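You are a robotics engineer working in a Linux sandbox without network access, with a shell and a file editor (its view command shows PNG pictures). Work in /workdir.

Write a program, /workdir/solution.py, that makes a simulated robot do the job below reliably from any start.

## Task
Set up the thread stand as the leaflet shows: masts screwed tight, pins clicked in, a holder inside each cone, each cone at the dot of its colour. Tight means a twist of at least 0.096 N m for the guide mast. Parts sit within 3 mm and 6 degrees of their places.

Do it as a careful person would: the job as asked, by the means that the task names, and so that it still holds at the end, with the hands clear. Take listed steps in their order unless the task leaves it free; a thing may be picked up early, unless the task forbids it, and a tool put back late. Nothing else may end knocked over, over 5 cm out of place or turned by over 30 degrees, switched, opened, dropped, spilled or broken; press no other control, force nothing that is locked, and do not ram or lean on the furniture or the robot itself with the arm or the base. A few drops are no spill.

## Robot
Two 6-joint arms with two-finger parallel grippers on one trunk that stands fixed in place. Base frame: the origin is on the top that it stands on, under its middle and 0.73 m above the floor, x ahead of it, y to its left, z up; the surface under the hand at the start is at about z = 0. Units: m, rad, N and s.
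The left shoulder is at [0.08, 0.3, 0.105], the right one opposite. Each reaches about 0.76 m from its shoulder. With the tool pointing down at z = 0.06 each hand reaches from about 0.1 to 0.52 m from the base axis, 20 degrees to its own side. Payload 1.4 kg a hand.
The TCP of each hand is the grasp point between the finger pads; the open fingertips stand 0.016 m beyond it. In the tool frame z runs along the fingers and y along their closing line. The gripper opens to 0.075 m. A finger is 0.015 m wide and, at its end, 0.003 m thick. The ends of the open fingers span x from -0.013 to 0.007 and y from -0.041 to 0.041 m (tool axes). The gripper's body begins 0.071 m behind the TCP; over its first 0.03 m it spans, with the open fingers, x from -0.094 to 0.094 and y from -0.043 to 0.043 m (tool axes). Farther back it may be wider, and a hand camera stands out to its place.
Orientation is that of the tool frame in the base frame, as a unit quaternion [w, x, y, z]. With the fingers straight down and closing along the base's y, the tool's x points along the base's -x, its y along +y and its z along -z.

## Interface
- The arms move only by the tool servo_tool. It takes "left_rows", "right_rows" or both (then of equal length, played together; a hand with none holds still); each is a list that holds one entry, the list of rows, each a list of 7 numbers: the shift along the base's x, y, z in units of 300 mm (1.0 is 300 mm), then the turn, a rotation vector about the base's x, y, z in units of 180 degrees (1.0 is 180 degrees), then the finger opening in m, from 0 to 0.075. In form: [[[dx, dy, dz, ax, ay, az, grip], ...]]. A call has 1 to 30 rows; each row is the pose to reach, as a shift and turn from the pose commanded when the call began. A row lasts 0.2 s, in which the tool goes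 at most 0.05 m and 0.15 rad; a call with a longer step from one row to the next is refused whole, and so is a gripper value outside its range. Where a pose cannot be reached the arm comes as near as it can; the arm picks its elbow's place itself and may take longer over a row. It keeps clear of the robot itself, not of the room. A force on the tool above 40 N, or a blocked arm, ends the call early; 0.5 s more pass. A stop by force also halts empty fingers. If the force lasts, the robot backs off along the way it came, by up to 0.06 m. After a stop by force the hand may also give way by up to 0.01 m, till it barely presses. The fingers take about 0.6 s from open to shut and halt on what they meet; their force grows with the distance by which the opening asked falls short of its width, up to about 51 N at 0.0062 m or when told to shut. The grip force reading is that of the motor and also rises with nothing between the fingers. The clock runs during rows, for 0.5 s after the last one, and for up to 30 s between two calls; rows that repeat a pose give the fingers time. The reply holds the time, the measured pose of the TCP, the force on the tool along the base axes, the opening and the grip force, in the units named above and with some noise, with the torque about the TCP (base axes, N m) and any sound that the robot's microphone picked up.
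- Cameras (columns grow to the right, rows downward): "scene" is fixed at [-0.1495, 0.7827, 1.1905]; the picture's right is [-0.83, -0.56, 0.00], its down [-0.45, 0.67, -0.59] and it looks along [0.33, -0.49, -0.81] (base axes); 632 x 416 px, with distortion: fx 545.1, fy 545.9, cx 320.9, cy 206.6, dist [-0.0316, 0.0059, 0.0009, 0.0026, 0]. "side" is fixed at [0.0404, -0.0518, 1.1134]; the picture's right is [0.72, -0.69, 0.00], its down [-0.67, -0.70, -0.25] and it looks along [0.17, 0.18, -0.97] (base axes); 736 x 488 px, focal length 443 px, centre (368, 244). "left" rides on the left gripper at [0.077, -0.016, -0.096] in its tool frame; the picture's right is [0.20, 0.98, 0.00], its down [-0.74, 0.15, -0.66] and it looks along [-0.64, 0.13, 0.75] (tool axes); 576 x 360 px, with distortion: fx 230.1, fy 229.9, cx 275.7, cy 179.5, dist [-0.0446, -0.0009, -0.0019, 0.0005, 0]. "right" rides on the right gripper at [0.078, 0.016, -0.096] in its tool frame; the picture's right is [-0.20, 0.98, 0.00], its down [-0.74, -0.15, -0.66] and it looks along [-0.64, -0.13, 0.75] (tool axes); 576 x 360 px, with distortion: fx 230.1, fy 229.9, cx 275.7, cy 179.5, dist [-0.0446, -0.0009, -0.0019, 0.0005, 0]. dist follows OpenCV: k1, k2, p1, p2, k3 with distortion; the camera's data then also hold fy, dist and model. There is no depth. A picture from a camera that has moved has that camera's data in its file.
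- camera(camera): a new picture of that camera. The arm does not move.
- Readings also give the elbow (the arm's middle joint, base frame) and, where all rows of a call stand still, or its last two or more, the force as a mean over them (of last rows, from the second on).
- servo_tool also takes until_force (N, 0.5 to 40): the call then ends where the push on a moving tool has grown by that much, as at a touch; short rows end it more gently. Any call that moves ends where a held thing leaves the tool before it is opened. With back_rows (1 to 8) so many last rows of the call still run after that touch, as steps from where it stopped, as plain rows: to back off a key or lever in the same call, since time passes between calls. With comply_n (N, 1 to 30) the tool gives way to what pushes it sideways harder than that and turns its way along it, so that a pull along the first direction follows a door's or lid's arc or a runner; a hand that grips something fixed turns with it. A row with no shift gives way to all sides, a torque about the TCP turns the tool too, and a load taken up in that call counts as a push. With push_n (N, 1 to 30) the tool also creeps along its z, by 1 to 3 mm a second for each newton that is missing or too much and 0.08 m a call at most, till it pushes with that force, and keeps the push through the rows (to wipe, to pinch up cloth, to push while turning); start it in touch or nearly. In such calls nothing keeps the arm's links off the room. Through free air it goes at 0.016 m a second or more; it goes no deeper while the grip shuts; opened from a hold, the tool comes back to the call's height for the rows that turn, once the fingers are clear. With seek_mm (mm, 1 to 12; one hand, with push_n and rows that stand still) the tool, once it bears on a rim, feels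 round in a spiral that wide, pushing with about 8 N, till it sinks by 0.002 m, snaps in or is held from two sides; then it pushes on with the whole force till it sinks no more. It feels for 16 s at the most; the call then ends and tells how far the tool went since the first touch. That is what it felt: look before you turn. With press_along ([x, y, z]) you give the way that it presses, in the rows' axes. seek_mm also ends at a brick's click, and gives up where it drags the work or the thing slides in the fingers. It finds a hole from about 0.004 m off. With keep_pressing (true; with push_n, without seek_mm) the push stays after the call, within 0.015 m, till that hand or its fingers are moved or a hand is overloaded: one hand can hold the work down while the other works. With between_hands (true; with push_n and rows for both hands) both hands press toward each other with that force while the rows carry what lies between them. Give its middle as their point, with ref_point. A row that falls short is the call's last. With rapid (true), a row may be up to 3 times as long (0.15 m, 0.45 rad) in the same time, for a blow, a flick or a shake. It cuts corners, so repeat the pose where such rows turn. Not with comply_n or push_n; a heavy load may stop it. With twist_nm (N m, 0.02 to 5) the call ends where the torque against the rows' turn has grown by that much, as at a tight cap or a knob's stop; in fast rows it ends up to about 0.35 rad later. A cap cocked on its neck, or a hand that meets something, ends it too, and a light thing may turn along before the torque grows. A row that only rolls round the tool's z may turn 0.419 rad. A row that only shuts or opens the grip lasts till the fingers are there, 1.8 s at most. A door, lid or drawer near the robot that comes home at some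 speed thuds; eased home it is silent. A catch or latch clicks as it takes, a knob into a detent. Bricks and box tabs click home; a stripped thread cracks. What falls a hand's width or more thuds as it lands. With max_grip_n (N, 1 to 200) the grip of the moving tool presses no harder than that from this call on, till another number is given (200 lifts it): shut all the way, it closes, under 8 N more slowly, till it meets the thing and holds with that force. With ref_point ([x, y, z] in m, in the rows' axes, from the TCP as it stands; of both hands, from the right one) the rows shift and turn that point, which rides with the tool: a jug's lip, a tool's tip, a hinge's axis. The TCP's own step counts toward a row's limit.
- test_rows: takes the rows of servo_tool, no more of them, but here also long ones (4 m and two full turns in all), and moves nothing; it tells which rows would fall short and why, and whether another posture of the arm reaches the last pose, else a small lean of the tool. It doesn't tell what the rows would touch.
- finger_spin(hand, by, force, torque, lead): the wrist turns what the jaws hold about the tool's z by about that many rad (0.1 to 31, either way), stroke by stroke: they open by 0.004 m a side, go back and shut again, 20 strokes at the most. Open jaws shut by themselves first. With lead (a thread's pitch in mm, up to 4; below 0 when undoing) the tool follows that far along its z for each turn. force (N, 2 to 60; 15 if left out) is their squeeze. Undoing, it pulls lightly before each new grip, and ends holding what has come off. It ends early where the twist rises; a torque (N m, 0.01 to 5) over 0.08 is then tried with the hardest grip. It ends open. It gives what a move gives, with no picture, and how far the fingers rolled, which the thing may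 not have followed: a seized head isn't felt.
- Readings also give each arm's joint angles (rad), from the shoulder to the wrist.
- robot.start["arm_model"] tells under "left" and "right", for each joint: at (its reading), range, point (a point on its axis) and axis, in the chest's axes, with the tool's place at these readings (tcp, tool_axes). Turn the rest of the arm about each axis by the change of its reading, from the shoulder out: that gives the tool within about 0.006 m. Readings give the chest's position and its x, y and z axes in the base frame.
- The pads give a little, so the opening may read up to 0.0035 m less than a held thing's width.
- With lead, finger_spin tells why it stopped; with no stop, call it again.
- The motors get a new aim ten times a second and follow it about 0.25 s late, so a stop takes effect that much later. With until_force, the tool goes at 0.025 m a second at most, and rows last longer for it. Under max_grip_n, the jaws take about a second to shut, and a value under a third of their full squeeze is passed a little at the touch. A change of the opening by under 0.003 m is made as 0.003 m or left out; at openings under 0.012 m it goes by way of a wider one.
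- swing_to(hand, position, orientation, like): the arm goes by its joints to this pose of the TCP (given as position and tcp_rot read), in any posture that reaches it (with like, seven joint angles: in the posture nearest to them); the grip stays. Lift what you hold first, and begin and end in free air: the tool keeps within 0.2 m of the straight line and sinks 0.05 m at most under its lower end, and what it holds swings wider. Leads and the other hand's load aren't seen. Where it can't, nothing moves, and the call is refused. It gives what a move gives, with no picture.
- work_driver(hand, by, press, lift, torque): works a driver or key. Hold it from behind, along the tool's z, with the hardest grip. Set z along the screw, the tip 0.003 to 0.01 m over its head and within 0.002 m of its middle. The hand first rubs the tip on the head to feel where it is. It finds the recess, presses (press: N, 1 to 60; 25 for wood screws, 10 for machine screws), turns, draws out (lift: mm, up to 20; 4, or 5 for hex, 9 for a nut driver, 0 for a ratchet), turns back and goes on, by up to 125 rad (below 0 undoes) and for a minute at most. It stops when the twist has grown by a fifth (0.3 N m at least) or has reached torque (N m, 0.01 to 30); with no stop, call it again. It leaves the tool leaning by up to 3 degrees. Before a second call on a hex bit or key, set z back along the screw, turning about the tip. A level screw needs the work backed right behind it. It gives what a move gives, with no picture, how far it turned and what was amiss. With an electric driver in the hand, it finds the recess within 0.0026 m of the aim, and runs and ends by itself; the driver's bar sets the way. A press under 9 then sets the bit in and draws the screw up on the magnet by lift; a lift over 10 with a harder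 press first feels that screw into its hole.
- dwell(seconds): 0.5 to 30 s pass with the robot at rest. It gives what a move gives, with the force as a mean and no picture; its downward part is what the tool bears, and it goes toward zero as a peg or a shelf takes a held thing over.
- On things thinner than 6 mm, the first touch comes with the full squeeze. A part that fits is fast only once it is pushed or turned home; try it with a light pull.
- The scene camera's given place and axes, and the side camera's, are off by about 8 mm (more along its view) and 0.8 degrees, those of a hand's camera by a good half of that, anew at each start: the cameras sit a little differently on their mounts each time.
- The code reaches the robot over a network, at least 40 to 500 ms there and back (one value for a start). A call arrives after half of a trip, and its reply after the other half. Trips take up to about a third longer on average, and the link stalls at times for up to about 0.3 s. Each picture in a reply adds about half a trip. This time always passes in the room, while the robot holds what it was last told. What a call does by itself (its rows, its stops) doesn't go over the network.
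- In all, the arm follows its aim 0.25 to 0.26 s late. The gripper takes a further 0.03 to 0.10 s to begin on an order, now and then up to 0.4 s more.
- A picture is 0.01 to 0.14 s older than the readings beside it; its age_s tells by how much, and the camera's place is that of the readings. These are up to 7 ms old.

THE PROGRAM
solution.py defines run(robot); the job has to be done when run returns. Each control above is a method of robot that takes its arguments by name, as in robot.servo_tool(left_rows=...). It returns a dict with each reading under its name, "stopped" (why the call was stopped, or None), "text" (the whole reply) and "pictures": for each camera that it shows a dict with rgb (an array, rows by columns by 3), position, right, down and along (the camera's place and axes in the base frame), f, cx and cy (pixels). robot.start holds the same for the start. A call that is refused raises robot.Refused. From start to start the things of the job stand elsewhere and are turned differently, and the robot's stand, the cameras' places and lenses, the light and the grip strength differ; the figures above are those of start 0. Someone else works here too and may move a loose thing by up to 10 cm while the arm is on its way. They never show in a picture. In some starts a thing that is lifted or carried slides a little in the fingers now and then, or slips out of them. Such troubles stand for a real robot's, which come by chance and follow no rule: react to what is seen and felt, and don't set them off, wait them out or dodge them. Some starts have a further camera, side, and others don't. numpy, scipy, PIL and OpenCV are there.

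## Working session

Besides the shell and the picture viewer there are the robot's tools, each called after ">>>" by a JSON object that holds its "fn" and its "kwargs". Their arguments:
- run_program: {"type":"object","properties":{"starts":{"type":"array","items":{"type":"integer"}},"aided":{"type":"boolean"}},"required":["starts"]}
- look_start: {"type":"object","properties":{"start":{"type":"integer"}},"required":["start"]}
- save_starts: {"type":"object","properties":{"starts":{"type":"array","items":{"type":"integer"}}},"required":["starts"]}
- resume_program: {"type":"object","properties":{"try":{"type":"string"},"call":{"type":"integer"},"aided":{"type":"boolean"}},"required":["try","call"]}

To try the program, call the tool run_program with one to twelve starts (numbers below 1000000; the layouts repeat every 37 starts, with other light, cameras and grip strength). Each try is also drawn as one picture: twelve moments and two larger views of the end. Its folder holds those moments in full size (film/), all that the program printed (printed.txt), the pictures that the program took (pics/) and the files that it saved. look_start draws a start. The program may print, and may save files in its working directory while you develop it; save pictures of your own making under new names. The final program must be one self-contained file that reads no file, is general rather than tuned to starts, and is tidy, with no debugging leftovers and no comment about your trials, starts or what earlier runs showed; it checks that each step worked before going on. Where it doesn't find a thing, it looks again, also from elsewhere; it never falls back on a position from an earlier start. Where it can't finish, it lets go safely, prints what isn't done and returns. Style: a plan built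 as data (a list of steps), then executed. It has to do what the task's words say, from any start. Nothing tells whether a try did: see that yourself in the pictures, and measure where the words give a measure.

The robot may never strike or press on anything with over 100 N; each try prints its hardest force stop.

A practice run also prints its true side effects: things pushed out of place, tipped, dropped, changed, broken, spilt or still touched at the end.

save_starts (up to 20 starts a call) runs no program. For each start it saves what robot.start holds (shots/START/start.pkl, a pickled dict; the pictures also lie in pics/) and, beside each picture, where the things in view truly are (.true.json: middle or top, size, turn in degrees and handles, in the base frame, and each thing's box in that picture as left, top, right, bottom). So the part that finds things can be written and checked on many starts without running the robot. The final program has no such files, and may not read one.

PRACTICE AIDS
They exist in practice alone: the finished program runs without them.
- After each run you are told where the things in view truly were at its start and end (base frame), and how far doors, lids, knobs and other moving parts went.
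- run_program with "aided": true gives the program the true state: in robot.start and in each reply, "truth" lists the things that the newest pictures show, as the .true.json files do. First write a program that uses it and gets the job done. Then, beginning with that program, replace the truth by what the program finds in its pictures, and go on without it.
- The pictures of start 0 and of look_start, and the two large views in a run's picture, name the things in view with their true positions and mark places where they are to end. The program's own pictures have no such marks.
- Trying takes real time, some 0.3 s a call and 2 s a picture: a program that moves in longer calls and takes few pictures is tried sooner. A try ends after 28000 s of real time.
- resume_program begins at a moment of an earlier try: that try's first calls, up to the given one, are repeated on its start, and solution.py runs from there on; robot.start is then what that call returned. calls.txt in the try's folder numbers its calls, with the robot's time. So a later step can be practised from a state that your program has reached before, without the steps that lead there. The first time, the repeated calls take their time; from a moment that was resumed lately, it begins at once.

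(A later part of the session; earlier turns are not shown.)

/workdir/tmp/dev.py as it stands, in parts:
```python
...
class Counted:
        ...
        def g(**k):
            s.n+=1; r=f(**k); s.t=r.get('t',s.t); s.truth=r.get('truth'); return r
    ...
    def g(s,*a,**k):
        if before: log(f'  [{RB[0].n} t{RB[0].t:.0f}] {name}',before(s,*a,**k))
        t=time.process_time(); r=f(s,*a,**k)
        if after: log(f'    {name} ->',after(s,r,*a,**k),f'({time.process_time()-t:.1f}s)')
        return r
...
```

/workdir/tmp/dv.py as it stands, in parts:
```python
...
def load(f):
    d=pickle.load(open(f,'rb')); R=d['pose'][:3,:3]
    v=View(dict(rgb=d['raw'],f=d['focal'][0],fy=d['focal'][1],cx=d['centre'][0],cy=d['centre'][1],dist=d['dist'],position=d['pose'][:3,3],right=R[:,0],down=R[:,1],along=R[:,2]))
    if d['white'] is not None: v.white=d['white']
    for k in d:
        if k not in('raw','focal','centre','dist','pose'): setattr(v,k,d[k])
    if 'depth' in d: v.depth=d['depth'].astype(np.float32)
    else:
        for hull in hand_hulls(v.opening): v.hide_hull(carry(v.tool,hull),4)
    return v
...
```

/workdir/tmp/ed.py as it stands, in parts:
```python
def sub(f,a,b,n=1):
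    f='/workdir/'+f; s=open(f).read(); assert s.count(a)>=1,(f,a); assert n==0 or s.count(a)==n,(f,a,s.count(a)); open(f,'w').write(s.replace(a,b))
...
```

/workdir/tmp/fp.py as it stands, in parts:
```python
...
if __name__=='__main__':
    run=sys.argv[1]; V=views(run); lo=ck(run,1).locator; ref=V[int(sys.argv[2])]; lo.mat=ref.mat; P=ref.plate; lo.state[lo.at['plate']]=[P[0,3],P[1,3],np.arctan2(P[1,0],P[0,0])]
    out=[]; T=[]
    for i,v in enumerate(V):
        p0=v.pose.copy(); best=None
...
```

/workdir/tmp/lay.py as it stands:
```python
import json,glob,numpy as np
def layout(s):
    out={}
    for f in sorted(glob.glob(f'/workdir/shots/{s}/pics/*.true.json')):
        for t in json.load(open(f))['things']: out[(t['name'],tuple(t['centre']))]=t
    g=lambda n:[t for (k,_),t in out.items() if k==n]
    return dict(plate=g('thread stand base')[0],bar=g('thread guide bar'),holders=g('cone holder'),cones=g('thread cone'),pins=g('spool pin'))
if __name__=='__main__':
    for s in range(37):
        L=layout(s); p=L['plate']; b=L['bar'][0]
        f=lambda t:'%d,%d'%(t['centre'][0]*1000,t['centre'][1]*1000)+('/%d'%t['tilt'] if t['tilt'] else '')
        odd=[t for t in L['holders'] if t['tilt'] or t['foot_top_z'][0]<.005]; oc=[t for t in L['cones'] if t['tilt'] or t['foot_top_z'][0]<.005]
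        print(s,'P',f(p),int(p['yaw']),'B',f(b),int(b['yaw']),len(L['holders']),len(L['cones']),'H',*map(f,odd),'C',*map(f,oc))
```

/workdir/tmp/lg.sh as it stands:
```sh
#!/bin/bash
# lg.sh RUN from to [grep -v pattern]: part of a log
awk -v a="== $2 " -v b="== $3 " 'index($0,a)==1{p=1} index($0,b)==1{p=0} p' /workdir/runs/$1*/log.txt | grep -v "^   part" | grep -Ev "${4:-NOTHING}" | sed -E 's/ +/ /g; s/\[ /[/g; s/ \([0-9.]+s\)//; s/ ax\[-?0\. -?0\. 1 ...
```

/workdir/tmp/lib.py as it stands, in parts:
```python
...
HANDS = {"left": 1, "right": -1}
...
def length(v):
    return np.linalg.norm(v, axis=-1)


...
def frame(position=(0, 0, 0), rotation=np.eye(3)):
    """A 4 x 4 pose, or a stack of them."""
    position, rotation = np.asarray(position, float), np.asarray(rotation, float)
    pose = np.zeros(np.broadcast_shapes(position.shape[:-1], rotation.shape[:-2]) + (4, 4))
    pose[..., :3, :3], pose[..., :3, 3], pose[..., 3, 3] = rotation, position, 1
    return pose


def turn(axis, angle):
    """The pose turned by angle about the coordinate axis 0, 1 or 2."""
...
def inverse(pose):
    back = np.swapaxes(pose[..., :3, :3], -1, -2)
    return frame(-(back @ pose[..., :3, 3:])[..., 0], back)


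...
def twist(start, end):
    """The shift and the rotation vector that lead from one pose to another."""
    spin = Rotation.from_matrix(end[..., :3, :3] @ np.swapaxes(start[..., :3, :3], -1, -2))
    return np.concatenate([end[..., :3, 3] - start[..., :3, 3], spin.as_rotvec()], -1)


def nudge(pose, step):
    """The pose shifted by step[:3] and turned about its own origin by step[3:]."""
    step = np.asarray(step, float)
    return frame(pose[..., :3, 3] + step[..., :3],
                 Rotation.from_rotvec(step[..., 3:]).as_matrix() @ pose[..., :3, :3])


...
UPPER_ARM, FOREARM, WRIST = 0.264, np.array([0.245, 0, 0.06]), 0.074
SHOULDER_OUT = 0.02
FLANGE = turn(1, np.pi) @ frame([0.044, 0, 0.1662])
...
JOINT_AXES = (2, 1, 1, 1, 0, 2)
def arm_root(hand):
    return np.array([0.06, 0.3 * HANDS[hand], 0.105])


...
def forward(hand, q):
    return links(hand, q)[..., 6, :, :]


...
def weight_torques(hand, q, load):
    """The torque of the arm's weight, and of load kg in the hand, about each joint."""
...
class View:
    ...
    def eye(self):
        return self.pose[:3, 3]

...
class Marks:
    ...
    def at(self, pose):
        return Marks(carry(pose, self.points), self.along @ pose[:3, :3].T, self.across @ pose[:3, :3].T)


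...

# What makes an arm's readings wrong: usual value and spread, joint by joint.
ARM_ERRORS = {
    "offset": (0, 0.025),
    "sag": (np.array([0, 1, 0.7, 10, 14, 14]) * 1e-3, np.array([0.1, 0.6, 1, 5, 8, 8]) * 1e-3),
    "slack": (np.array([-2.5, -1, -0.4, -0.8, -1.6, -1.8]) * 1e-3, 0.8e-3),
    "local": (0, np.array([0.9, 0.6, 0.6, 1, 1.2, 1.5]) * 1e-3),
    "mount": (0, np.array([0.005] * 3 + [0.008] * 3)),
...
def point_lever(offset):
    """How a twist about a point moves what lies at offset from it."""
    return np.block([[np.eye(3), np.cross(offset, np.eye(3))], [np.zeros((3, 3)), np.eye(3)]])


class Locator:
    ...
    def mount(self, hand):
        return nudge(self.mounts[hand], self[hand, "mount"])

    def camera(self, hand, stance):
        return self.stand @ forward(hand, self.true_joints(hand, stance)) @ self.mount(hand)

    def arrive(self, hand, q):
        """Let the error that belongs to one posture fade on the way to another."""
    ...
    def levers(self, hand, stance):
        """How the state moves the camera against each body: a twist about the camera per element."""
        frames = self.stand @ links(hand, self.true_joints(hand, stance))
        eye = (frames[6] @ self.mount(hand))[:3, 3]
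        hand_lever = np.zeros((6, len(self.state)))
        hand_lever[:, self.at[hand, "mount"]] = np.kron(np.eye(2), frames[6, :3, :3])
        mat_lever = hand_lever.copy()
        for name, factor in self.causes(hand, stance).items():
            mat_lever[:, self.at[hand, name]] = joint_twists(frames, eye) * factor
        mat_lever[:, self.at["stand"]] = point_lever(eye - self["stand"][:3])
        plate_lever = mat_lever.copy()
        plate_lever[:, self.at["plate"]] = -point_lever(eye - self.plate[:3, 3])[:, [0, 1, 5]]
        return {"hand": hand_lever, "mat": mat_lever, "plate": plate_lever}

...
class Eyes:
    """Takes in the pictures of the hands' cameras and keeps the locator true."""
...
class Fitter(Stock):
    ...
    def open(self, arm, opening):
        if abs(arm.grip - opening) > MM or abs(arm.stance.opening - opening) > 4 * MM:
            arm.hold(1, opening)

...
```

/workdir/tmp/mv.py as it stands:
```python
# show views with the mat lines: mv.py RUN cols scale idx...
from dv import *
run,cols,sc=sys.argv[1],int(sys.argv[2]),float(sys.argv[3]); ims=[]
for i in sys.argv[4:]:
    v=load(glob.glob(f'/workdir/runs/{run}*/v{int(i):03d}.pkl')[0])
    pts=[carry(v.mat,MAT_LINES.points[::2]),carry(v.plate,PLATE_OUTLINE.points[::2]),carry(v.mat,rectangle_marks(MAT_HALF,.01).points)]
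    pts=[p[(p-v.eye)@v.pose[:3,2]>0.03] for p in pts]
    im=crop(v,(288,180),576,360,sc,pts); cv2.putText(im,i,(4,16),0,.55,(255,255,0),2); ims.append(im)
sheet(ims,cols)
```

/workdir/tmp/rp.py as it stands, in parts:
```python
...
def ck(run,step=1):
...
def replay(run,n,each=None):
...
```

```bash
cd /workdir/tmp
cat > am.py <<'E'
from rp import *
from scipy.optimize import least_squares
from scipy.spatial.transform import Rotation as Rot
def chain(hand,q,dl,dr):
    q=np.asarray(q,float)-[0,0,np.pi/2,np.pi/2,0,0]; steps=(arm_root(hand),X*SHOULDER_OUT,Z*UPPER_ARM,FOREARM,-Z*WRIST,0*Z); pose=np.eye(4)
    for j,(s,a) in enumerate(zip(steps,JOINT_AXES)):
        pose=pose@frame(s+dl[j],Rot.from_rotvec(dr[j]).as_matrix())@turn(a,q[...,j])
    return pose@FLANGE
TERMS=dict(offset=(6,.06),sag=(6,np.array([.1,.6,1,5,8,8])*3e-3),slack=(6,.003),mount=(6,np.array([.006]*3+[.01]*3)),gain=(6,.03),sin=(6,.03),cos=(6,.03),sin2=(6,.02),cos2=(6,.02),link=(18,.004),skew=(18,.02),base=(3,.006),baserot=(3,.03),len=(3,.005))
def fit(D,mounts,names,show=False):
    idx={}; n=6
    for h in HANDS:
        for k in names: idx[h,k]=slice(n,n+TERMS[k][0]); n+=TERMS[k][0]
    sp=np.zeros(n); sp[:6]=[.05,.05,.02,.03,.03,.2]
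    for (h,k),s in idx.items(): sp[s]=TERMS[k][1]
    G={}
    for h in HANDS:
        d=[x for x in D if x['hand']==h]; q=np.array([x['st']['q'] for x in d])
        G[h]=(q,np.array([weight_torques(h,x['st']['q'],x['st']['load']) for x in d]),np.array([x['st']['heading'] for x in d]),np.array([x['pose'] for x in d]),
              np.array([np.linalg.cholesky(np.linalg.inv(np.linalg.inv(x['info'])+np.diag([.0004**2]*3+[.0015**2]*3))).T for x in d]))
    def res(z,raw=False):
        x=z*sp; out=[]; R={}
        for h in HANDS:
            q,tq,hd,P,L=G[h]; g=lambda k:x[idx[h,k]] if k in names else np.zeros(TERMS[k][0])
            Q=q+g('offset')+g('sag')*tq+g('slack')*hd+g('gain')*(q-[0,.4,1.4,.5,0,0])+g('sin')*np.sin(q)+g('cos')*np.cos(q)+g('sin2')*np.sin(2*q)+g('cos2')*np.cos(2*q)
            dl=g('link').reshape(6,3).copy(); dr=g('skew').reshape(6,3).copy(); dl[0]+=g('base'); dr[0]+=g('baserot'); dl[2,2]+=g('len')[0]; dl[3,0]+=g('len')[1]; dl[4,2]+=g('len')[2]
            C=nudge(np.eye(4),x[:6])@chain(h,Q,dl,dr)@nudge(mounts[h],g('mount'))
            e=np.c_[P[:,:3,3]-C[:,:3,3],Rot.from_matrix(P[:,:3,:3]@C[:,:3,:3].transpose(0,2,1)).as_rotvec()]; R[h]=e
            out.append(np.einsum('nij,nj->ni',L,e).ravel())
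        return R if raw else np.concatenate(out+[z])
    r=least_squares(res,np.zeros(n),loss='soft_l1',f_scale=2,max_nfev=25); R=res(r.x,True)
    print(f'{r.cost:7.0f}',*[f'{h[0]} {np.median(length(R[h][:,:3]))*1000:.1f}mm {np.median(length(R[h][:,3:]))*1000:.1f}mr' for h in HANDS],names[4:])
    if show:
        print('   stand',(r.x*sp)[:6]*1000)
        for k,s in idx.items(): print('  ',k,(r.x*sp)[s]*1000)
if __name__=='__main__':
    run=sys.argv[1]; D=[d for d in pickle.load(open(f'/tmp/fp_{run}.pkl','rb')) if d['met'][0]>.8*d['met'][1] and d['met'][2]>.75*d['met'][3]]; print(len(D),sum(d['hand']=='left' for d in D)); mounts=ck(run).locator.mounts
    B=['offset','sag','slack','mount']
    for ex in sys.argv[2:]: fit(D,mounts,B+[e for e in ex.strip('!').split(',') if e],ex.endswith('!'))
E
OMP_NUM_THREADS=1 python3 am.py 035_start100 , gain sin,cos sin2,cos2 link skew base baserot len base,baserot
```

```text
55 37
    353 l 1.0mm 4.2mr r 2.6mm 6.3mr []
    314 l 1.0mm 4.4mr r 2.1mm 6.5mr ['gain']
    300 l 1.0mm 4.5mr r 2.0mm 6.4mr ['sin', 'cos']
    294 l 1.0mm 4.3mr r 2.1mm 6.9mr ['sin2', 'cos2']
    193 l 1.1mm 4.7mr r 1.6mm 6.2mr ['link']
    226 l 0.9mm 3.4mr r 1.9mm 4.1mr ['skew']
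    208 l 1.2mm 5.2mr r 1.6mm 5.5mr ['base']
    316 l 1.2mm 4.0mr r 2.4mm 7.7mr ['baserot']
    329 l 1.0mm 4.2mr r 2.3mm 5.8mr ['len']
    133 l 1.1mm 3.9mr r 0.6mm 2.3mr ['base', 'baserot']
```

```bash
cd /workdir/tmp; OMP_NUM_THREADS=1 python3 am.py 035_start100 base,baserot! base,baserot,gain base,baserot,len base,baserot,sin,cos base,baserot,sin2,cos2 base,baserot,link base,baserot,skew & (OMP_NUM_THREADS=1 python3 fp.py 035_start104 60 | cut -c1-300); wait
```

```text
55 37
    133 l 1.1mm 3.9mr r 0.6mm 2.3mr ['base', 'baserot']
   stand [  6.8  -3.   -5.2  -2.3 -10.9 -93.5]
   ('left', 'offset') [ 33.9  -5.3   4.9 113.5   0.8  96.2]
   ('left', 'sag') [-0.   1.   0.7  8.5 22.3 -0. ]
   ('left', 'slack') [-3.  -0.9 -0.1 -0.4 -1.1 -1.4]
   ('left', 'mount') [ 7.9  1.1 -6.5 -8.  -3.7 -2.8]
   ('left', 'base') [ 1.4  6.8 -0.9]
   ('left', 'baserot') [8.3 4.3 8.2]
   ('right', 'offset') [ 39.7  12.9   3.1 -25.5   7.4 -83.2]
   ('right', 'sag') [-0.   0.5 -0.4  5.9  8.8  0. ]
   ('right', 'slack') [-1.5 -0.6 -0.6 -0.6 -1.7 -0.9]
   ('right', 'mount') [-1.5  1.6 -1.4 -3.2  2.5  1.3]
   ('right', 'base') [-1.3 -6.8  0.4]
   ('right', 'baserot') [ -0.2 -16.6   9.5]
    130 l 1.0mm 4.0mr r 0.6mm 2.6mr ['base', 'baserot', 'gain']
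    129 l 1.0mm 3.6mr r 0.5mm 2.5mr ['base', 'baserot', 'len']
    125 l 1.0mm 3.9mr r 0.6mm 2.4mr ['base', 'baserot', 'sin', 'cos']
    124 l 1.0mm 4.1mr r 0.7mm 2.5mr ['base', 'baserot', 'sin2', 'cos2']
    121 l 0.8mm 3.6mr r 0.6mm 2.8mr ['base', 'baserot', 'link']
    108 l 0.8mm 3.3mr r 0.6mm 2.3mr ['base', 'baserot', 'skew']Traceback (most recent call last):
  File "/workdir/tmp/fp.py", line 21, in <module>
    I=free(v,lo,moved(P@inverse(v.plate)@p0,st)); sc=v.plate_met+v.mat_met
  File "/workdir/tmp/fp.py", line 7, in free
    for body,p,n,o,sp in (lo.plate_edges(v,reach),lo.mat_lines(v,reach)):
                          ~~~~~~~~~~~~~~^^^^^^^^^
  File "/workdir/tmp/lib.py", line 616, in plate_edges
    offsets, steps = find_edges(view.whiteness, pixels, normals, reach)
                                ^^^^^^^^^^^^^^
  File "/workdir/tmp/lib.py", line 241, in whiteness
    return cv2.GaussianBlur(np.minimum.reduce(cv2.split(self.rgb)), (0, 0), 0.6)
                                                        ^^^^^^^^
  File "/workdir/tmp/lib.py", line 233, in rgb
    return (self.raw + np.float32(2)) / np.float32(self.white + 2)
                                                   ~~~~~~~~~~~^~~
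TypeError: unsupported operand type(s) for +: 'NoneType' and 'int'
```

```bash
cd /workdir/tmp; sed -i "s/if k not in('raw','focal','centre','dist','pose'): setattr/if k not in('raw','focal','centre','dist','pose','white'): setattr/" dv.py; sed -i 's/for i,v in enumerate(V):/for i,v in list(enumerate(V))[:110]:/; s/V=views(run);/V=[load(f) for f in sorted(glob.glob(f"\/workdir\/runs\/{run}*\/v*.pkl"))[:110]];/' fp.py; export OMP_NUM_THREADS=1
f(){ for r in "$@"; do python3 fp.py 035_start$r 60 >/dev/null; echo $r; python3 am.py 035_start$r , base,baserot! base,baserot,skew base,baserot,link base,baserot,gain base,baserot,sin,cos | grep -v "sag')\|slack')"; done; }
f 104 74 > /tmp/o1 2>&1 & f 86 82 > /tmp/o2 2>&1; wait; cat /tmp/o1 /tmp/o2
```

```text
104
28 1
     42 l 0.0mm 0.1mr r 0.7mm 2.5mr []
     42 l 0.0mm 0.1mr r 0.7mm 2.5mr ['base', 'baserot']
   stand [-5.1 -8.5  0.1  0.5 -6.9 46.8]
   ('left', 'offset') [-21.3   5.9   1.6 -17.3  32.3 -25.9]
   ('left', 'mount') [-0.1  0.2  0.8  0.8 -0.5  0.7]
   ('left', 'base') [ 0.   0.3 -0.8]
   ('left', 'baserot') [ 6.1 -3.1 -5.3]
   ('right', 'offset') [ 31.7   0.2   1.5 -58.1 -38.7  69.8]
   ('right', 'mount') [-1.2  1.9 -6.8  2.  -3.1 -2.4]
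   ('right', 'base') [-0.1 -0.4  0.8]
   ('right', 'baserot') [ 5.4 -3.6  7.7]
     35 l 0.0mm 0.1mr r 0.7mm 2.3mr ['base', 'baserot', 'skew']
     41 l 0.0mm 0.1mr r 0.7mm 2.4mr ['base', 'baserot', 'link']
     41 l 0.0mm 0.1mr r 0.7mm 2.7mr ['base', 'baserot', 'gain']
     39 l 0.0mm 0.1mr r 0.6mm 3.0mr ['base', 'baserot', 'sin', 'cos']
74
41 12
     47 l 0.7mm 2.8mr r 0.4mm 1.9mr []
     43 l 0.5mm 2.5mr r 0.5mm 1.8mr ['base', 'baserot']
   stand [ 4.1 -2.6 -1.3  1.3 -6.7 55.3]
   ('left', 'offset') [ -0.6  -3.5  -2.  -69.5 -33.8 -43.6]
   ('left', 'mount') [-2.4  3.  -0.5 -4.1 -6.7  0.2]
   ('left', 'base') [-0.3  0.1 -0.3]
   ('left', 'baserot') [ 6.4 -1.9 -0.2]
   ('right', 'offset') [-15.    3.4  -8.2 -36.2  20.7  -8. ]
   ('right', 'mount') [-6.   2.1  1.3  2.4 -3.7 -0.7]
   ('right', 'base') [ 0.4 -0.1  0.2]
   ('right', 'baserot') [-1.4 -5.1 -3.7]
     38 l 0.4mm 1.7mr r 0.5mm 1.6mr ['base', 'baserot', 'skew']
     37 l 0.4mm 2.2mr r 0.4mm 2.0mr ['base', 'baserot', 'link']
     38 l 0.6mm 2.5mr r 0.4mm 1.8mr ['base', 'baserot', 'gain']
     32 l 0.6mm 2.2mr r 0.4mm 1.6mr ['base', 'baserot', 'sin', 'cos']
86
39 15
     74 l 1.0mm 3.7mr r 0.8mm 2.6mr []
     54 l 0.6mm 2.1mr r 0.7mm 2.2mr ['base', 'baserot']
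   stand [  2.3  -7.6  -3.2  -0.8 -13.  -14.4]
   ('left', 'offset') [ 8.   2.1 -3.7 56.3 12.4 -4.4]
   ('left', 'mount') [-3.3  3.6  5.9 -3.4 -3.7 -0.9]
   ('left', 'base') [ 0.4  1.5 -0. ]
   ('left', 'baserot') [-1.1 -2.9  2. ]
   ('right', 'offset') [ 16.7  12.1  -1.4  12.9   2.2 -26.8]
   ('right', 'mount') [ 0.3 -0.3 -4.8 -1.2 -3.8  0.8]
   ('right', 'base') [-0.4 -1.6 -0.3]
   ('right', 'baserot') [ -1.9 -10.5   4.2]
     50 l 0.6mm 2.0mr r 0.7mm 1.9mr ['base', 'baserot', 'skew']
     50 l 0.6mm 2.2mr r 0.6mm 2.3mr ['base', 'baserot', 'link']
     51 l 0.5mm 1.8mr r 0.6mm 1.9mr ['base', 'baserot', 'gain']
     49 l 0.6mm 1.7mr r 0.6mm 1.9mr ['base', 'baserot', 'sin', 'cos']
82
28 18
     55 l 0.9mm 2.0mr r 0.9mm 3.0mr []
     52 l 0.9mm 2.2mr r 0.8mm 2.0mr ['base', 'baserot']
   stand [  7.9   2.8  -4.9  -3.3 -10.5  -9.9]
   ('left', 'offset') [  0.9   5.9 -14.4  54.6   2.9   7.6]
   ('left', 'mount') [ 2.4 -1.1  5.  -0.3 -6.2  0.1]
   ('left', 'base') [ 0.1  0.9 -1.1]
   ('left', 'baserot') [ 6.  -7.2  0.2]
   ('right', 'offset') [-0.8 -2.8  7.8 23.1 26.  -3.4]
   ('right', 'mount') [-3.6  0.   3.6 -0.1 -5.7 -0.1]
   ('right', 'base') [ 0.  -0.8  0.6]
   ('right', 'baserot') [ 3.5 -4.1 -0.2]
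     44 l 1.0mm 2.6mr r 0.7mm 2.6mr ['base', 'baserot', 'skew']
     46 l 1.0mm 1.8mr r 0.4mm 1.8mr ['base', 'baserot', 'link']
     47 l 1.0mm 2.3mr r 0.6mm 1.9mr ['base', 'baserot', 'gain']
     43 l 0.7mm 2.0mr r 0.6mm 2.2mr ['base', 'baserot', 'sin', 'cos']
```

```bash
cd /workdir; grep -n "\.stand\b" src/*.py; cat src/g_arm.py; cat tmp/ed.py
```

```text
src/d_model.py:199:        return self.stand @ forward(hand, self.true_joints(hand, stance)) @ self.mount(hand)
src/d_model.py:212:        frames = self.stand @ links(hand, self.true_joints(hand, stance))
src/f_plan.py:125:            points, radii = self.spheres(self.bodies, self.arm.locator.stand @ links(self.arm.hand, batch))
src/f_plan.py:226:                rods += arm_rods(locator.stand @ links(other.hand, other.rest if parked else other.joints))
src/g_arm.py:35:        return self.locator.stand @ forward(self.hand, joints)
src/g_arm.py:38:        return posture(self.hand, inverse(self.locator.stand) @ tools)
src/g_arm.py:138:        frames = self.locator.stand @ links(self.hand, joints)
src/g_arm.py:186:            frames = self.locator.stand @ links(self.hand, self.joints)
# ---------------------------------------------------------------- moving an arm

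FRICTION_LAG = np.array([5, 12, 14, 12, 10, 11]) * 1e-3
STIFFNESS = np.array([80, 80, 80, 10, 10, 5])
ROW_SHIFT, ROW_TURN = 0.045, 0.14


def blend(start, end, parts):
    """Poses at these parts of the straight way from start to end."""
    return nudge(start, twist(start, end) * np.asarray(parts)[:, None])


class Arm:
    """One arm, moved in terms of where its hand truly is."""

    def __init__(self, robot, hand, eyes):
        self.robot, self.hand, self.eyes, self.locator = robot, hand, eyes, eyes.locator
        self.stance = Stance(posture(hand, read_pose(robot.start, hand)), np.zeros(6))
        self.aim, self.aim_known = self.stance.q, False
        self.lags, self.lags_seen = np.tile(FRICTION_LAG, (2, 1)), np.zeros((2, 6))
        self.grip, self.bias, self.load_at = OPEN, np.zeros(6), 0 * Z
        self.rest, self.held, self.in_hand = self.stance.q, None, None
        self.way_out, self.clear_level, self.width, self.heard_click = None, None, OPEN, False
        self.read(robot.start)

    @property
    def joints(self):
        return self.locator.true_joints(self.hand, self.stance)

    @property
    def tool(self):
        return self.tool_at(self.joints)

    def tool_at(self, joints):
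        return self.locator.stand @ forward(self.hand, joints)

    def solve(self, tools):
        return posture(self.hand, inverse(self.locator.stand) @ tools)

    def counted(self, joints):
        """What the motors count in these postures."""
        return joints - self.locator.joint_error(self.hand, Stance(joints, np.zeros(6), self.stance.load))

    def room(self, joints):
        """How far postures are from the limits, both truly and as the motors count."""
        return np.minimum(joint_room(joints), joint_room(self.counted(joints)))

    def lag(self, heading):
        """By how much each joint trails its aim when it goes that way."""
        return heading * np.where(heading > 0, *self.lags)

    def learn_lag(self, travelled):
        """Note how far the joints that have just moved freely were left behind."""
        behind = (self.aim - self.bias - self.stance.q) * np.sign(travelled)
        telling = (np.outer([1, -1], travelled) > 0.012) & (abs(behind - FRICTION_LAG) < 0.018)
        self.lags_seen += telling
        self.lags += telling * (behind - self.lags) / np.minimum(self.lags_seen + 2, 10)

    def take(self, part, in_hand):
        """Note what the hand holds, and its pose in the tool's frame."""
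        self.held, self.in_hand, self.width = part, in_hand, self.stance.opening
        self.stance.load, self.load_at = (part.shape.mass, carry(in_hand, part.shape.middle)) if part else (0.0, 0 * Z)

    def has_hold(self):
        return self.stance.opening > self.held.shape.frusta[:, 2].min() * 0.8

    def check_hold(self):
        """Bring the pose of what is held up to date. A tapered part that slides lets the fingers close further."""
        part = self.held
        if not part:
            return
        if self.has_hold() and part.shape in (HOLDER, CONE):
            slide = part.shape.level_of(self.stance.opening) - part.shape.level_of(self.width)
            if slide > 2 * MM:
                self.take(part, self.in_hand @ frame(-slide * Z))
        part.pose = self.tool @ self.in_hand
        if not self.has_hold():
            raise Trouble(f"the {part.shape.name} has slipped out of the fingers")

    def read(self, reply):
        self.reply = reply
        self.heard_click |= any("heard" in line and ("snap" in line or "click" in line) for line in reply["text"].splitlines())
        self.stance.opening = reply[self.hand + "_grip_width"]
        self.note(read_pose(reply, self.hand))
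        return reply

    def note(self, pose):
        """Take in the tool's pose as the motors count it."""
        q = posture(self.hand, pose)
        pull = (self.aim - self.bias if self.aim_known else 2 * q - self.stance.q) - q
        self.stance.q, self.stance.heading = q, np.where(abs(pull) > 0.003, np.sign(pull), self.stance.heading)
        if not self.aim_known:
            self.aim = q + self.bias + self.lag(self.stance.heading)

    def send(self, aims, grip=None, **options):
        """Command these joint angles as rows, as many calls as it takes."""
        self.grip = self.grip if grip is None else float(np.clip(grip, 0, OPEN))
        poses, stride = [forward(self.hand, self.aim)], 3 if options.get("rapid") else 1
        for pose in forward(self.hand, aims):
            step = twist(poses[-1], pose)
            count = int(max(length(step[:3]) / ROW_SHIFT, length(step[3:]) / ROW_TURN) / stride) + 1
            poses.extend(blend(poses[-1], pose, np.arange(1, count + 1) / count))
        for first in range(0, len(poses) - 1, 30):
            part = np.array(poses[first + 1:first + 31])
            rows = np.c_[twist(poses[first], part) / ([0.3] * 3 + [np.pi] * 3), np.full(len(part), self.grip)]
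            try:
                reply = self.robot.servo_tool(**{self.hand + "_rows": [rows.tolist()]}, **options)
            except self.robot.Refused as refusal:
                raise Trouble(f"the {self.hand} arm refused a move: {refusal}") from None
            self.aim = posture(self.hand, part[-1])
            short = bool(reply["stopped"]) or "out of reach" in reply["text"]
            if short or {"push_n", "comply_n"} & set(options):
                self.aim_known = False
            self.read(reply)
            if short:
                break
        return self.reply

    def hold(self, rows, grip=None, **options):
        return self.send(np.tile(self.aim, (rows, 1)), grip, **options)

    def anchor(self):
        """Command the present pose outright, so that it is known what later rows start from."""
        if self.aim_known:
            return
        pose = forward(self.hand, self.aim)
        *xyz, w = Rotation.from_matrix(pose[:3, :3]).as_quat().tolist()
        try:
            reply = self.robot.swing_to(hand=self.hand, position=pose[:3, 3].tolist(), orientation=[w, *xyz],
                                        like=list(self.reply[self.hand + "_joint angles"]))
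        except self.robot.Refused:
            return
        self.aim_known = not reply["stopped"]
        self.read(reply)

    def strain(self, joints, force, point):
        """How far the soft joints have to be led for a point of the hand to exert a force."""
        frames = self.locator.stand @ links(self.hand, joints)
        levers = joint_twists(frames, carry(frames[..., 6, :, :], point))[..., :3, :]
        return (np.asarray(force, float)[..., None] * levers).sum(-2) / STIFFNESS

    def follow(self, path, rest=0, free=False, force=0 * Z, point=0 * Z, **options):
        """Go through true postures, a row each, while point pushes with force.

        Each joint is led by the lag that friction gives it and by what the load bends it.
        rest: rows of standing still at the end. free: nothing is touched on the way.
        """
        if not joint_room(np.asarray(path)).min() > -0.6:
            raise Trouble(f"the {self.hand} hand cannot reach that far")
        here, heading = self.joints, self.stance.heading
        lead, aims = np.clip(self.aim - self.bias - self.stance.q, -1.8 * FRICTION_LAG, 1.8 * FRICTION_LAG), []
        for joints in path:
            going = abs(joints - here) > 0.0015
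            way = np.where(going, np.sign(joints - here), heading)
            lead = np.where(going, self.lag(way), lead)
            here, heading = np.where(going, joints, here), way
            stance = Stance(joints - self.locator.joint_error(self.hand, self.stance), heading, self.stance.load)
            aims.append(joints - self.locator.joint_error(self.hand, stance) + lead)
        bias = self.strain(path, Z * 9.81 * self.stance.load, self.load_at) + self.strain(path, force, point)
        aims = np.clip(aims + bias, LOWEST, HIGHEST)
        start, self.bias = self.stance.q, bias[-1]
        reply = self.send(np.r_[aims, np.tile(aims[-1], (rest, 1))], **options)
        if free and self.aim_known:
            self.learn_lag(self.stance.q - start)
        return reply

    def glide(self, goal, pace=0.012, **options):
        """Take the hand straight to a pose, by pace metres a row."""
        step = twist(self.tool, goal)
        count = int(max(length(step[:3]) / pace, length(step[3:]) / 0.08)) + 1
        path = self.solve(blend(self.tool, goal, np.arange(1, count + 1) / count))
        if joint_room(path).min() < -0.1:
            raise Trouble(f"the {self.hand} hand cannot reach that far")
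        return self.follow(path, **options)

    def miss(self, goal, point):
        """By how much a point of the hand is off its goal; a tilt counts as 3 cm a radian."""
        shift = (carry(self.tool, point) - carry(goal, point)) * [1, 1, 0.6]
        return np.hypot(length(shift), 0.03 * length(twist(self.tool, goal)[3:]))

    def settle(self, goal, tolerance, point=np.zeros(3), tries=6):
        """Nudge the joints until a point of the hand is within tolerance of its place at goal."""
        for _ in range(tries):
            if self.miss(goal, point) < tolerance:
                break
            frames = self.locator.stand @ links(self.hand, self.joints)
            levers = joint_twists(frames, carry(frames[6], point)) * np.c_[[1, 1, 0.6, 0.03, 0.03, 0.03]]
            wanted = levers @ (self.solve(goal) - self.joints)
            options = []
            for chosen in itertools.product((0, 1), repeat=6):
                step = np.linalg.lstsq(np.r_[levers * chosen, 0.01 * np.eye(6)], np.r_[wanted, np.zeros(6)], rcond=None)[0]
                jerk = length(levers.T) * chosen * np.where(step * self.stance.heading > 0, 0.002, 0.003)
                if any(chosen):
                    options.append((length(levers @ step - wanted) ** 2 + jerk @ jerk, step.tolist()))
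            step = np.array(min(options)[1])
            behind = (self.aim - self.bias - self.stance.q) * np.sign(step)
            lead = np.where(behind > 0.6 * abs(self.lag(np.sign(step))), behind * np.sign(step), self.lag(np.sign(step)))
            self.send([np.where(abs(step) > 1e-4, self.stance.q + self.bias + step + lead, self.aim)] * 2)
        return self.miss(goal, point)


def sub(f,a,b,n=1):
    f='/workdir/'+f; s=open(f).read(); assert s.count(a)>=1,(f,a); assert n==0 or s.count(a)==n,(f,a,s.count(a)); open(f,'w').write(s.replace(a,b))
def between(f,a,b,new):
    f='/workdir/'+f; s=open(f).read(); i=s.index(a); j=s.index(b,i) if b else len(s); open(f,'w').write(s[:i]+new+s[j:])
```

```bash
cd /workdir/tmp; cat > p_.py <<'E'
from ed import *
sub('src/d_model.py','''    "offset": (0, 0.025),
''','''    "root": (0, np.array([2, 3.5, 1.5, 6, 8, 1]) * 1e-3),
    "offset": (0, np.array([0.025, 0.015, 0.015, 0.05, 0.03, 0.05])),
''')
sub('src/d_model.py','''    @property
    def stand(self):
        """The robot's base frame, which is not quite level."""
        return nudge(np.eye(4), self["stand"])
''','''    def base(self, hand):
        """The robot's base frame as it holds for one arm: neither the stand nor the arm's root is quite true."""
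        root = frame(arm_root(hand))
        return nudge(np.eye(4), self["stand"]) @ nudge(root, self[hand, "root"]) @ inverse(root)

    def links(self, hand, joints):
        return self.base(hand) @ links(hand, joints)
''')
sub('src/d_model.py','self.stand @ forward(hand,','self.base(hand) @ forward(hand,')
sub('src/d_model.py','self.stand @ links(hand,','self.links(hand,')
sub('src/d_model.py','''        plate_lever = mat_lever.copy()
''','''        mat_lever[:, self.at[hand, "root"]] = point_lever(eye - frames[0, :3, 3]) @ np.kron(np.eye(2), self.base(hand)[:3, :3])
        plate_lever = mat_lever.copy()
''')
sub('src/d_model.py','usual value and spread, joint by joint.','usual value and spread, joint by joint or as a twist.')
sub('src/f_plan.py','self.arm.locator.stand @ links(','self.arm.locator.links(')
sub('src/f_plan.py','locator.stand @ links(','locator.links(')
sub('src/g_arm.py','self.locator.stand @ links(','self.locator.links(',0)
sub('src/g_arm.py','self.locator.stand','self.locator.base(self.hand)',0)
E
python3 p_.py; cp lib.py lib_old.py; cd ..; ./build.sh tmp/dev.py; cd tmp
cat > a_.py <<'E'
from rp import *
import lib
for k,v in eval(sys.argv[1]).items(): lib.ARM_ERRORS[k]=(lib.ARM_ERRORS[k][0],v)
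for run in sys.argv[2:]:
    S=np.zeros(4); E=[]; bad=0
    _t=Eyes.take_in
    def take(s,v,h,st,*a):
        s.locator.arrive(h,st.q); p=s.locator.camera(h,st); v.pred=inverse(s.locator.plate)@p@inverse(s.locator.mount(h)); return _t(s,v,h,st,*a)
    def each(i,v,e):
        global S,bad
        lo=e.locator
        if i>=10: S+=[v.plate_met,v.plate_seen,v.mat_met,v.mat_seen]; bad+=v.mat_met+v.plate_met<.6*(v.mat_seen+v.plate_seen)-10
        if i>=25 and v.plate_met>50 and v.mat_met>50: E.append(length((inverse(lo.plate)@v.pose@inverse(lo.mount(v.hand))-v.pred)[:3,3]))
    Eyes.take_in=take; e,V=replay('035_start'+run,100,each); Eyes.take_in=_t
    print(run,'plate %.2f mat %.2f bad %d'%(S[0]/S[1],S[2]/S[3],bad),'innov',np.percentile(E,[50,90])*1000,flush=True)
E
export OMP_NUM_THREADS=1; python3 a_.py "dict(root=1e-6,offset=.025)" 100 104 86 82 74 > /tmp/o1 & python3 a_.py "{}" 100 104 86 82 74 >/tmp/o2; wait; cat /tmp/o1 /tmp/o2
```

```text
100 plate 0.81 mat 0.60 bad 36 innov [1.4 2.3]
104 plate 0.90 mat 0.89 bad 6 innov [0.3 0.7]
86 plate 0.85 mat 0.90 bad 2 innov [0.5 1.1]
82 plate 0.82 mat 0.88 bad 3 innov [0.5 1. ]
74 plate 0.90 mat 0.93 bad 0 innov [0.5 0.8]
100 plate 0.91 mat 0.88 bad 2 innov [0.6 1.1]
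104 plate 0.90 mat 0.91 bad 2 innov [0.4 0.7]
86 plate 0.85 mat 0.93 bad 0 innov [0.5 1.1]
82 plate 0.82 mat 0.88 bad 3 innov [0.5 1.1]
74 plate 0.90 mat 0.93 bad 0 innov [0.5 0.8]
```

```bash
cd /workdir/tmp
cat > lq.sh <<'E'
#!/bin/bash
# compact log: lq.sh RUN from to [exclude]
/workdir/tmp/lg.sh $1 $2 $3 "${4:-NOTHING}" | awk '/(dab|glide|click) foot/{sub(/^ dab foot /,"");sub(/^ glide foot /,"g");sub(/^ click foot /,"c");sub(/ aim.*/,"");printf "%s",$0;d=1;next} {if(d)print "";d=0;print}' | sed -E 's/ doubt [0-9.>]+//; s/ eye / /' | cut -c1-800
E
chmod +x lq.sh; ./lq.sh 035_start86 3 4 'truth: held|watch ->|settle|place_for|\] regard|\] put'; ./lq.sh 035_start86 6 7 'truth: held|watch ->|settle|place_for|\] regard|\] put';  ./lq.sh 035_start82 6 7 'truth: held|watch ->|settle|place_for|\] regard|\] put'
```

```text
== 3 click a pin in (1 of 5) call 240 t613 real 881 cpu 33 mem 303
 first_leg -> right lean 40 at [0. 0. 50.] skew 0.00 to [268.6 167.5 19. ] goal
 [240 t613] pick right pin[434.1 -192.4 9. ] s0.55
 v38 r t623 [281 -175 116] plate 0/0 mat 139/141 
 v39 r t625 [305 -175 89] plate 0/0 mat 119/125 
 close -> w 6.6 of 8.0
 pick -> foot[31. 0. 42.2] ax[-64.3 -0. -76.6] w6.6
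 touch_off -> foot[31.1 0. 42.4] ax[-64.3 -0. -76.6] w6.6
 v40 r t642 [133 171 124] plate 138/138 mat 92/146 
 regard -> foot[30.3 0.7 43.1] ax[-63.6 -0.8 -77.2] w6.6
[-10.3 134.5 -0.2][-12.3 137.2 5.9][-12. 136.2 3.4][-11.4 136.1 0.1][-12.1 136.8 -0.2][-12.5 135.8 -0.1][-10.3 136.6 1. ][-14.1 135.6 -0. ][-11.7 133.9 -0.3][-11. 137.1 1.7][-10.6 135. -0. ]g[-10.3 135.7 -0.5]g[-10.2 135.9 0. ][-12.1 132.9 -0.1][-13.1 135.5 1.4][-13.7 136.9 4.6][-8.9 136.3 6.6][-14.4 133.9 4.7]g[-13.8 134.3 -0.2]g[-13.7 135. -0.3]g[-12.4 136.5 -0.2][-11.5 137. 4.5][-12.5 135.6 4.6][-10.6 135.4 5.4][-13.2 136.4 7.2][-11.8 136.3 7.5][-10.2 136.6 7.5][-13.4 134.4 2.8]g[-12.9 134.7 -0.4]g[-12.2 134.5 -0.7]g[-11.3 137.1 -0.4][-12.1 137.3 1.8][-11.6 136.1 1.2][-12.8 134.4 -0.3][-13. 136.4 0.5]
!!! click a pin in (1 of 5): the pin does not find its seat
 touch_off -> foot[30.4 0.7 43.2] ax[-63.6 -0.8 -77.2] w6.6
 v41 r t751 [135 172 126] plate 138/141 mat 95/153 
 regard -> foot[30.1 0.4 43.4] ax[-63.5 -0.3 -77.3] w6.6
[-11.1 136. 2.8][-10.8 135.7 1.8][-12.6 136.9 3.3][-12. 136.5 -1. ][-11. 135.1 -0.9][-12.5 135.9 -0.9][-10. 136.8 0.4][-13. 134.6 -0.5][-14.3 135.8 -0.7][-11.8 138.3 3.2][-10.8 135. 2. ][-11.7 135.8 0.6][-12.5 136.7 -0.6][-11.1 137.5 2.2][-8.9 135.4 -0.8]g[-8.5 136.4 -1.3]g[-8.3 136.5 -1.4][-14. 138.6 1.4][-14.1 136.7 0.9][-14.6 133.7 -0.9]g[-13.5 135.3 -1.1]g[-12.5 136. -1.2][-11.6 134.2 -0.3][-9.2 136.8 1.4][-9.8 138.4 5.2][-15.4 133.8 -0.2]g[-13.6 134.2 -1.1]g[-13.3 137.3 -0.8][-11.1 135.6 -1.3][-12.3 136.8 -1. ][-12.6 135.2 -1. ][-11.5 136.8 0.5][-13.2 136.7 -0.9]
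!!! click a pin in (1 of 5): the pin does not find its seat
 touch_off -> foot[29.2 0.4 42.3] ax[-63.5 -0.3 -77.3] w6.6
 v42 r t857 [146 135 118] plate 150/155 mat 74/132 
 regard -> foot[32.8 0.2 39.4] ax[-63.8 -0. -77. ] w6.6
[-10.3 136.4 6.1][-11.7 134.8 1.5][-12.5 135.4 4.2][-11.9 136.4 -1.8]g[-11.5 136.5 -3.6]g[-11. 136.1 -5.4]g[-11.5 136.6 -6.3]
 put -> off [0.4 0.6 1.7] 1.7] [0.1 -0.4 0.1]
c[-13.2 136.4 -8.4]
 ! r 878.2 None ['heard: snap']
c[-14.1 136.2 -14.3]
 click -> foot [267.2 168.1 12.7]
 [350 t878] release off [-2.2 0.2 -6.3]
 v43 r t882 [123 145 113] plate 158/167 mat 75/114 
== 6 click a pin in (4 of 5) call 419 t1009 real 1884 cpu 39 mem 303
 first_leg -> right lean 8 at [-0. 0. 50.] skew 0.00 to [270.4 -36.2 19. ] goal
 [419 t1009] pick right pin[431.9 -327.3 9. ] s0.55
 v52 r t1015 [388 -423 190] plate 81/81 mat 204/208 
 v53 r t1018 [392 -414 152] plate 101/104 mat 123/166 
 close -> w 6.8 of 8.0
 pick -> foot[4.6 0. 51.3] ax[-13.7 0. -99.1] w6.8
 touch_off -> foot[4.6 0. 51.1] ax[-13.7 0. -99.1] w6.8
 v54 r t1034 [177 -90 179] plate 199/224 mat 147/169 
 regard -> foot[5. 0.1 51.1] ax[-14. -0.2 -99. ] w6.8
[-9.6 -67.5 4.5][-12.2 -67.9 4. ][-12.7 -68.9 0.2][-11.7 -68. -0.1][-10.3 -67.1 -0.2][-12.6 -67.2 0.1][-11.4 -68.7 0.3][-14.1 -68.7 0.1][-11.6 -65.8 -0. ][-9.8 -69. 0.1][-12.3 -70.4 0.2][-10.4 -67. 0.1][-14.3 -67.2 0. ][-14.4 -70.7 0.1][-8.1 -66.7 -0.1][-11.8 -66.4 -0.2][-13.4 -69.5 0.1][-9.7 -65.2 -0. ][-11.2 -69.3 -0. ][-12.9 -67.3 0.1][-8.3 -68.2 -0. ][-16.3 -68.6 -3.7]g[-16.4 -68.7 -5.3]g[-16.2 -68.7 -7.3]g[-16. -69.1 -7.4]
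 put -> off [-4.1 -1.1 0.6] .1 0.6] [0.2 0. 0.2]
c[-16.4 -69.2 -10.5]
 ! r 1114.3 None ['heard: snap']
c[-16.5 -69.3 -13.1]
 click -> foot [266. -37.7 13.9]
 [462 t1114] release off [-4.6 -1.3 -5.1]
 v55 r t1118 [175 -72 190] plate 202/238 mat 172/191 
== 6 click a pin in (4 of 5) call 323 t785 real 1162 cpu 34 mem 264
 first_leg -> right lean 32 at [0. 0. 50.] skew 0.00 to [270.7 191.8 19. ] goal
 [323 t785] pick right pin[436.2 -168.7 9. ] s0.55
 v51 r t797 [385 -299 134] plate 26/43 mat 214/257 
 v52 r t800 [391 -282 104] plate 28/75 mat 189/247 
 close -> w 6.8 of 8.0
 pick -> foot[23.8 0. 45.4] ax[-53.2 -0. -84.7] w6.8
 touch_off -> foot[23.5 -0. 44.9] ax[-53.2 -0. -84.7] w6.8
 v53 r t814 [276 68 137] plate 175/203 mat 126/148 
 regard -> foot[23.3 -0.3 45. ] ax[-53. 0.4 -84.8] w6.8
[-12.6 70.2 -2.5][-11.3 67.4 1.1][-13.5 67.2 0.5][-12.1 67.8 0.8][-12.4 68.5 0.6][-10.7 65.7 3. ][-12.1 67.8 1.8][-10.9 67.6 0.7][-10.8 70.5 0.7][-13.1 69.2 1.7][-11.4 68.5 2.8][-11.9 66.2 1.3][-11.3 70.6 0.7][-12.8 69.8 -0.9][-9.4 69. 0.6][-10.3 65. 3.9][-9.1 68.2 1. ]g[-9.4 67.4 0.4]g[-9.5 66.9 -0.1][-13.7 64.5 4.1][-12.2 69.6 0. ]g[-12.5 69.8 -0.6]g[-12.6 69.7 -0.2][-11.9 68.1 0.6][-11.6 67.1 0.8][-13.1 68.1 0.6][-11.5 69.1 -0. ][-10.6 67.6 0.5][-12.1 65.9 0.7][-10.5 66.7 0.5]
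!!! click a pin in (4 of 5): the pin does not find its seat
 touch_off -> foot[23.9 -0.3 45.8] ax[-53. 0.4 -84.8] w6.8
 v54 r t916 [293 91 140] plate 156/189 mat 134/158 
 regard -> foot[23. -0.4 46.3] ax[-52.4 0.6 -85.2] w6.8
[-12.7 69.9 0.2][-11.7 65.9 5.3][-12.6 68.6 -0.8][-12.3 68.3 -3.7]g[-12.7 68.4 -6.1]g[-12.7 68.4 -6.4]
 put -> off [0.8 -0.4 1.6] 1.6] [0. -0.5 -0.2]
c[-12.3 69.4 -8.1]
 ! r 936.7 None ['heard: snap']
c[-12.1 69.7 -13.6]
 click -> foot [271.1 190.2 13.4]
 [386 t937] release off [0.3 -1.7 -5.6]
 v55 r t941 [299 57 134] plate 119/176 mat 137/162 
```

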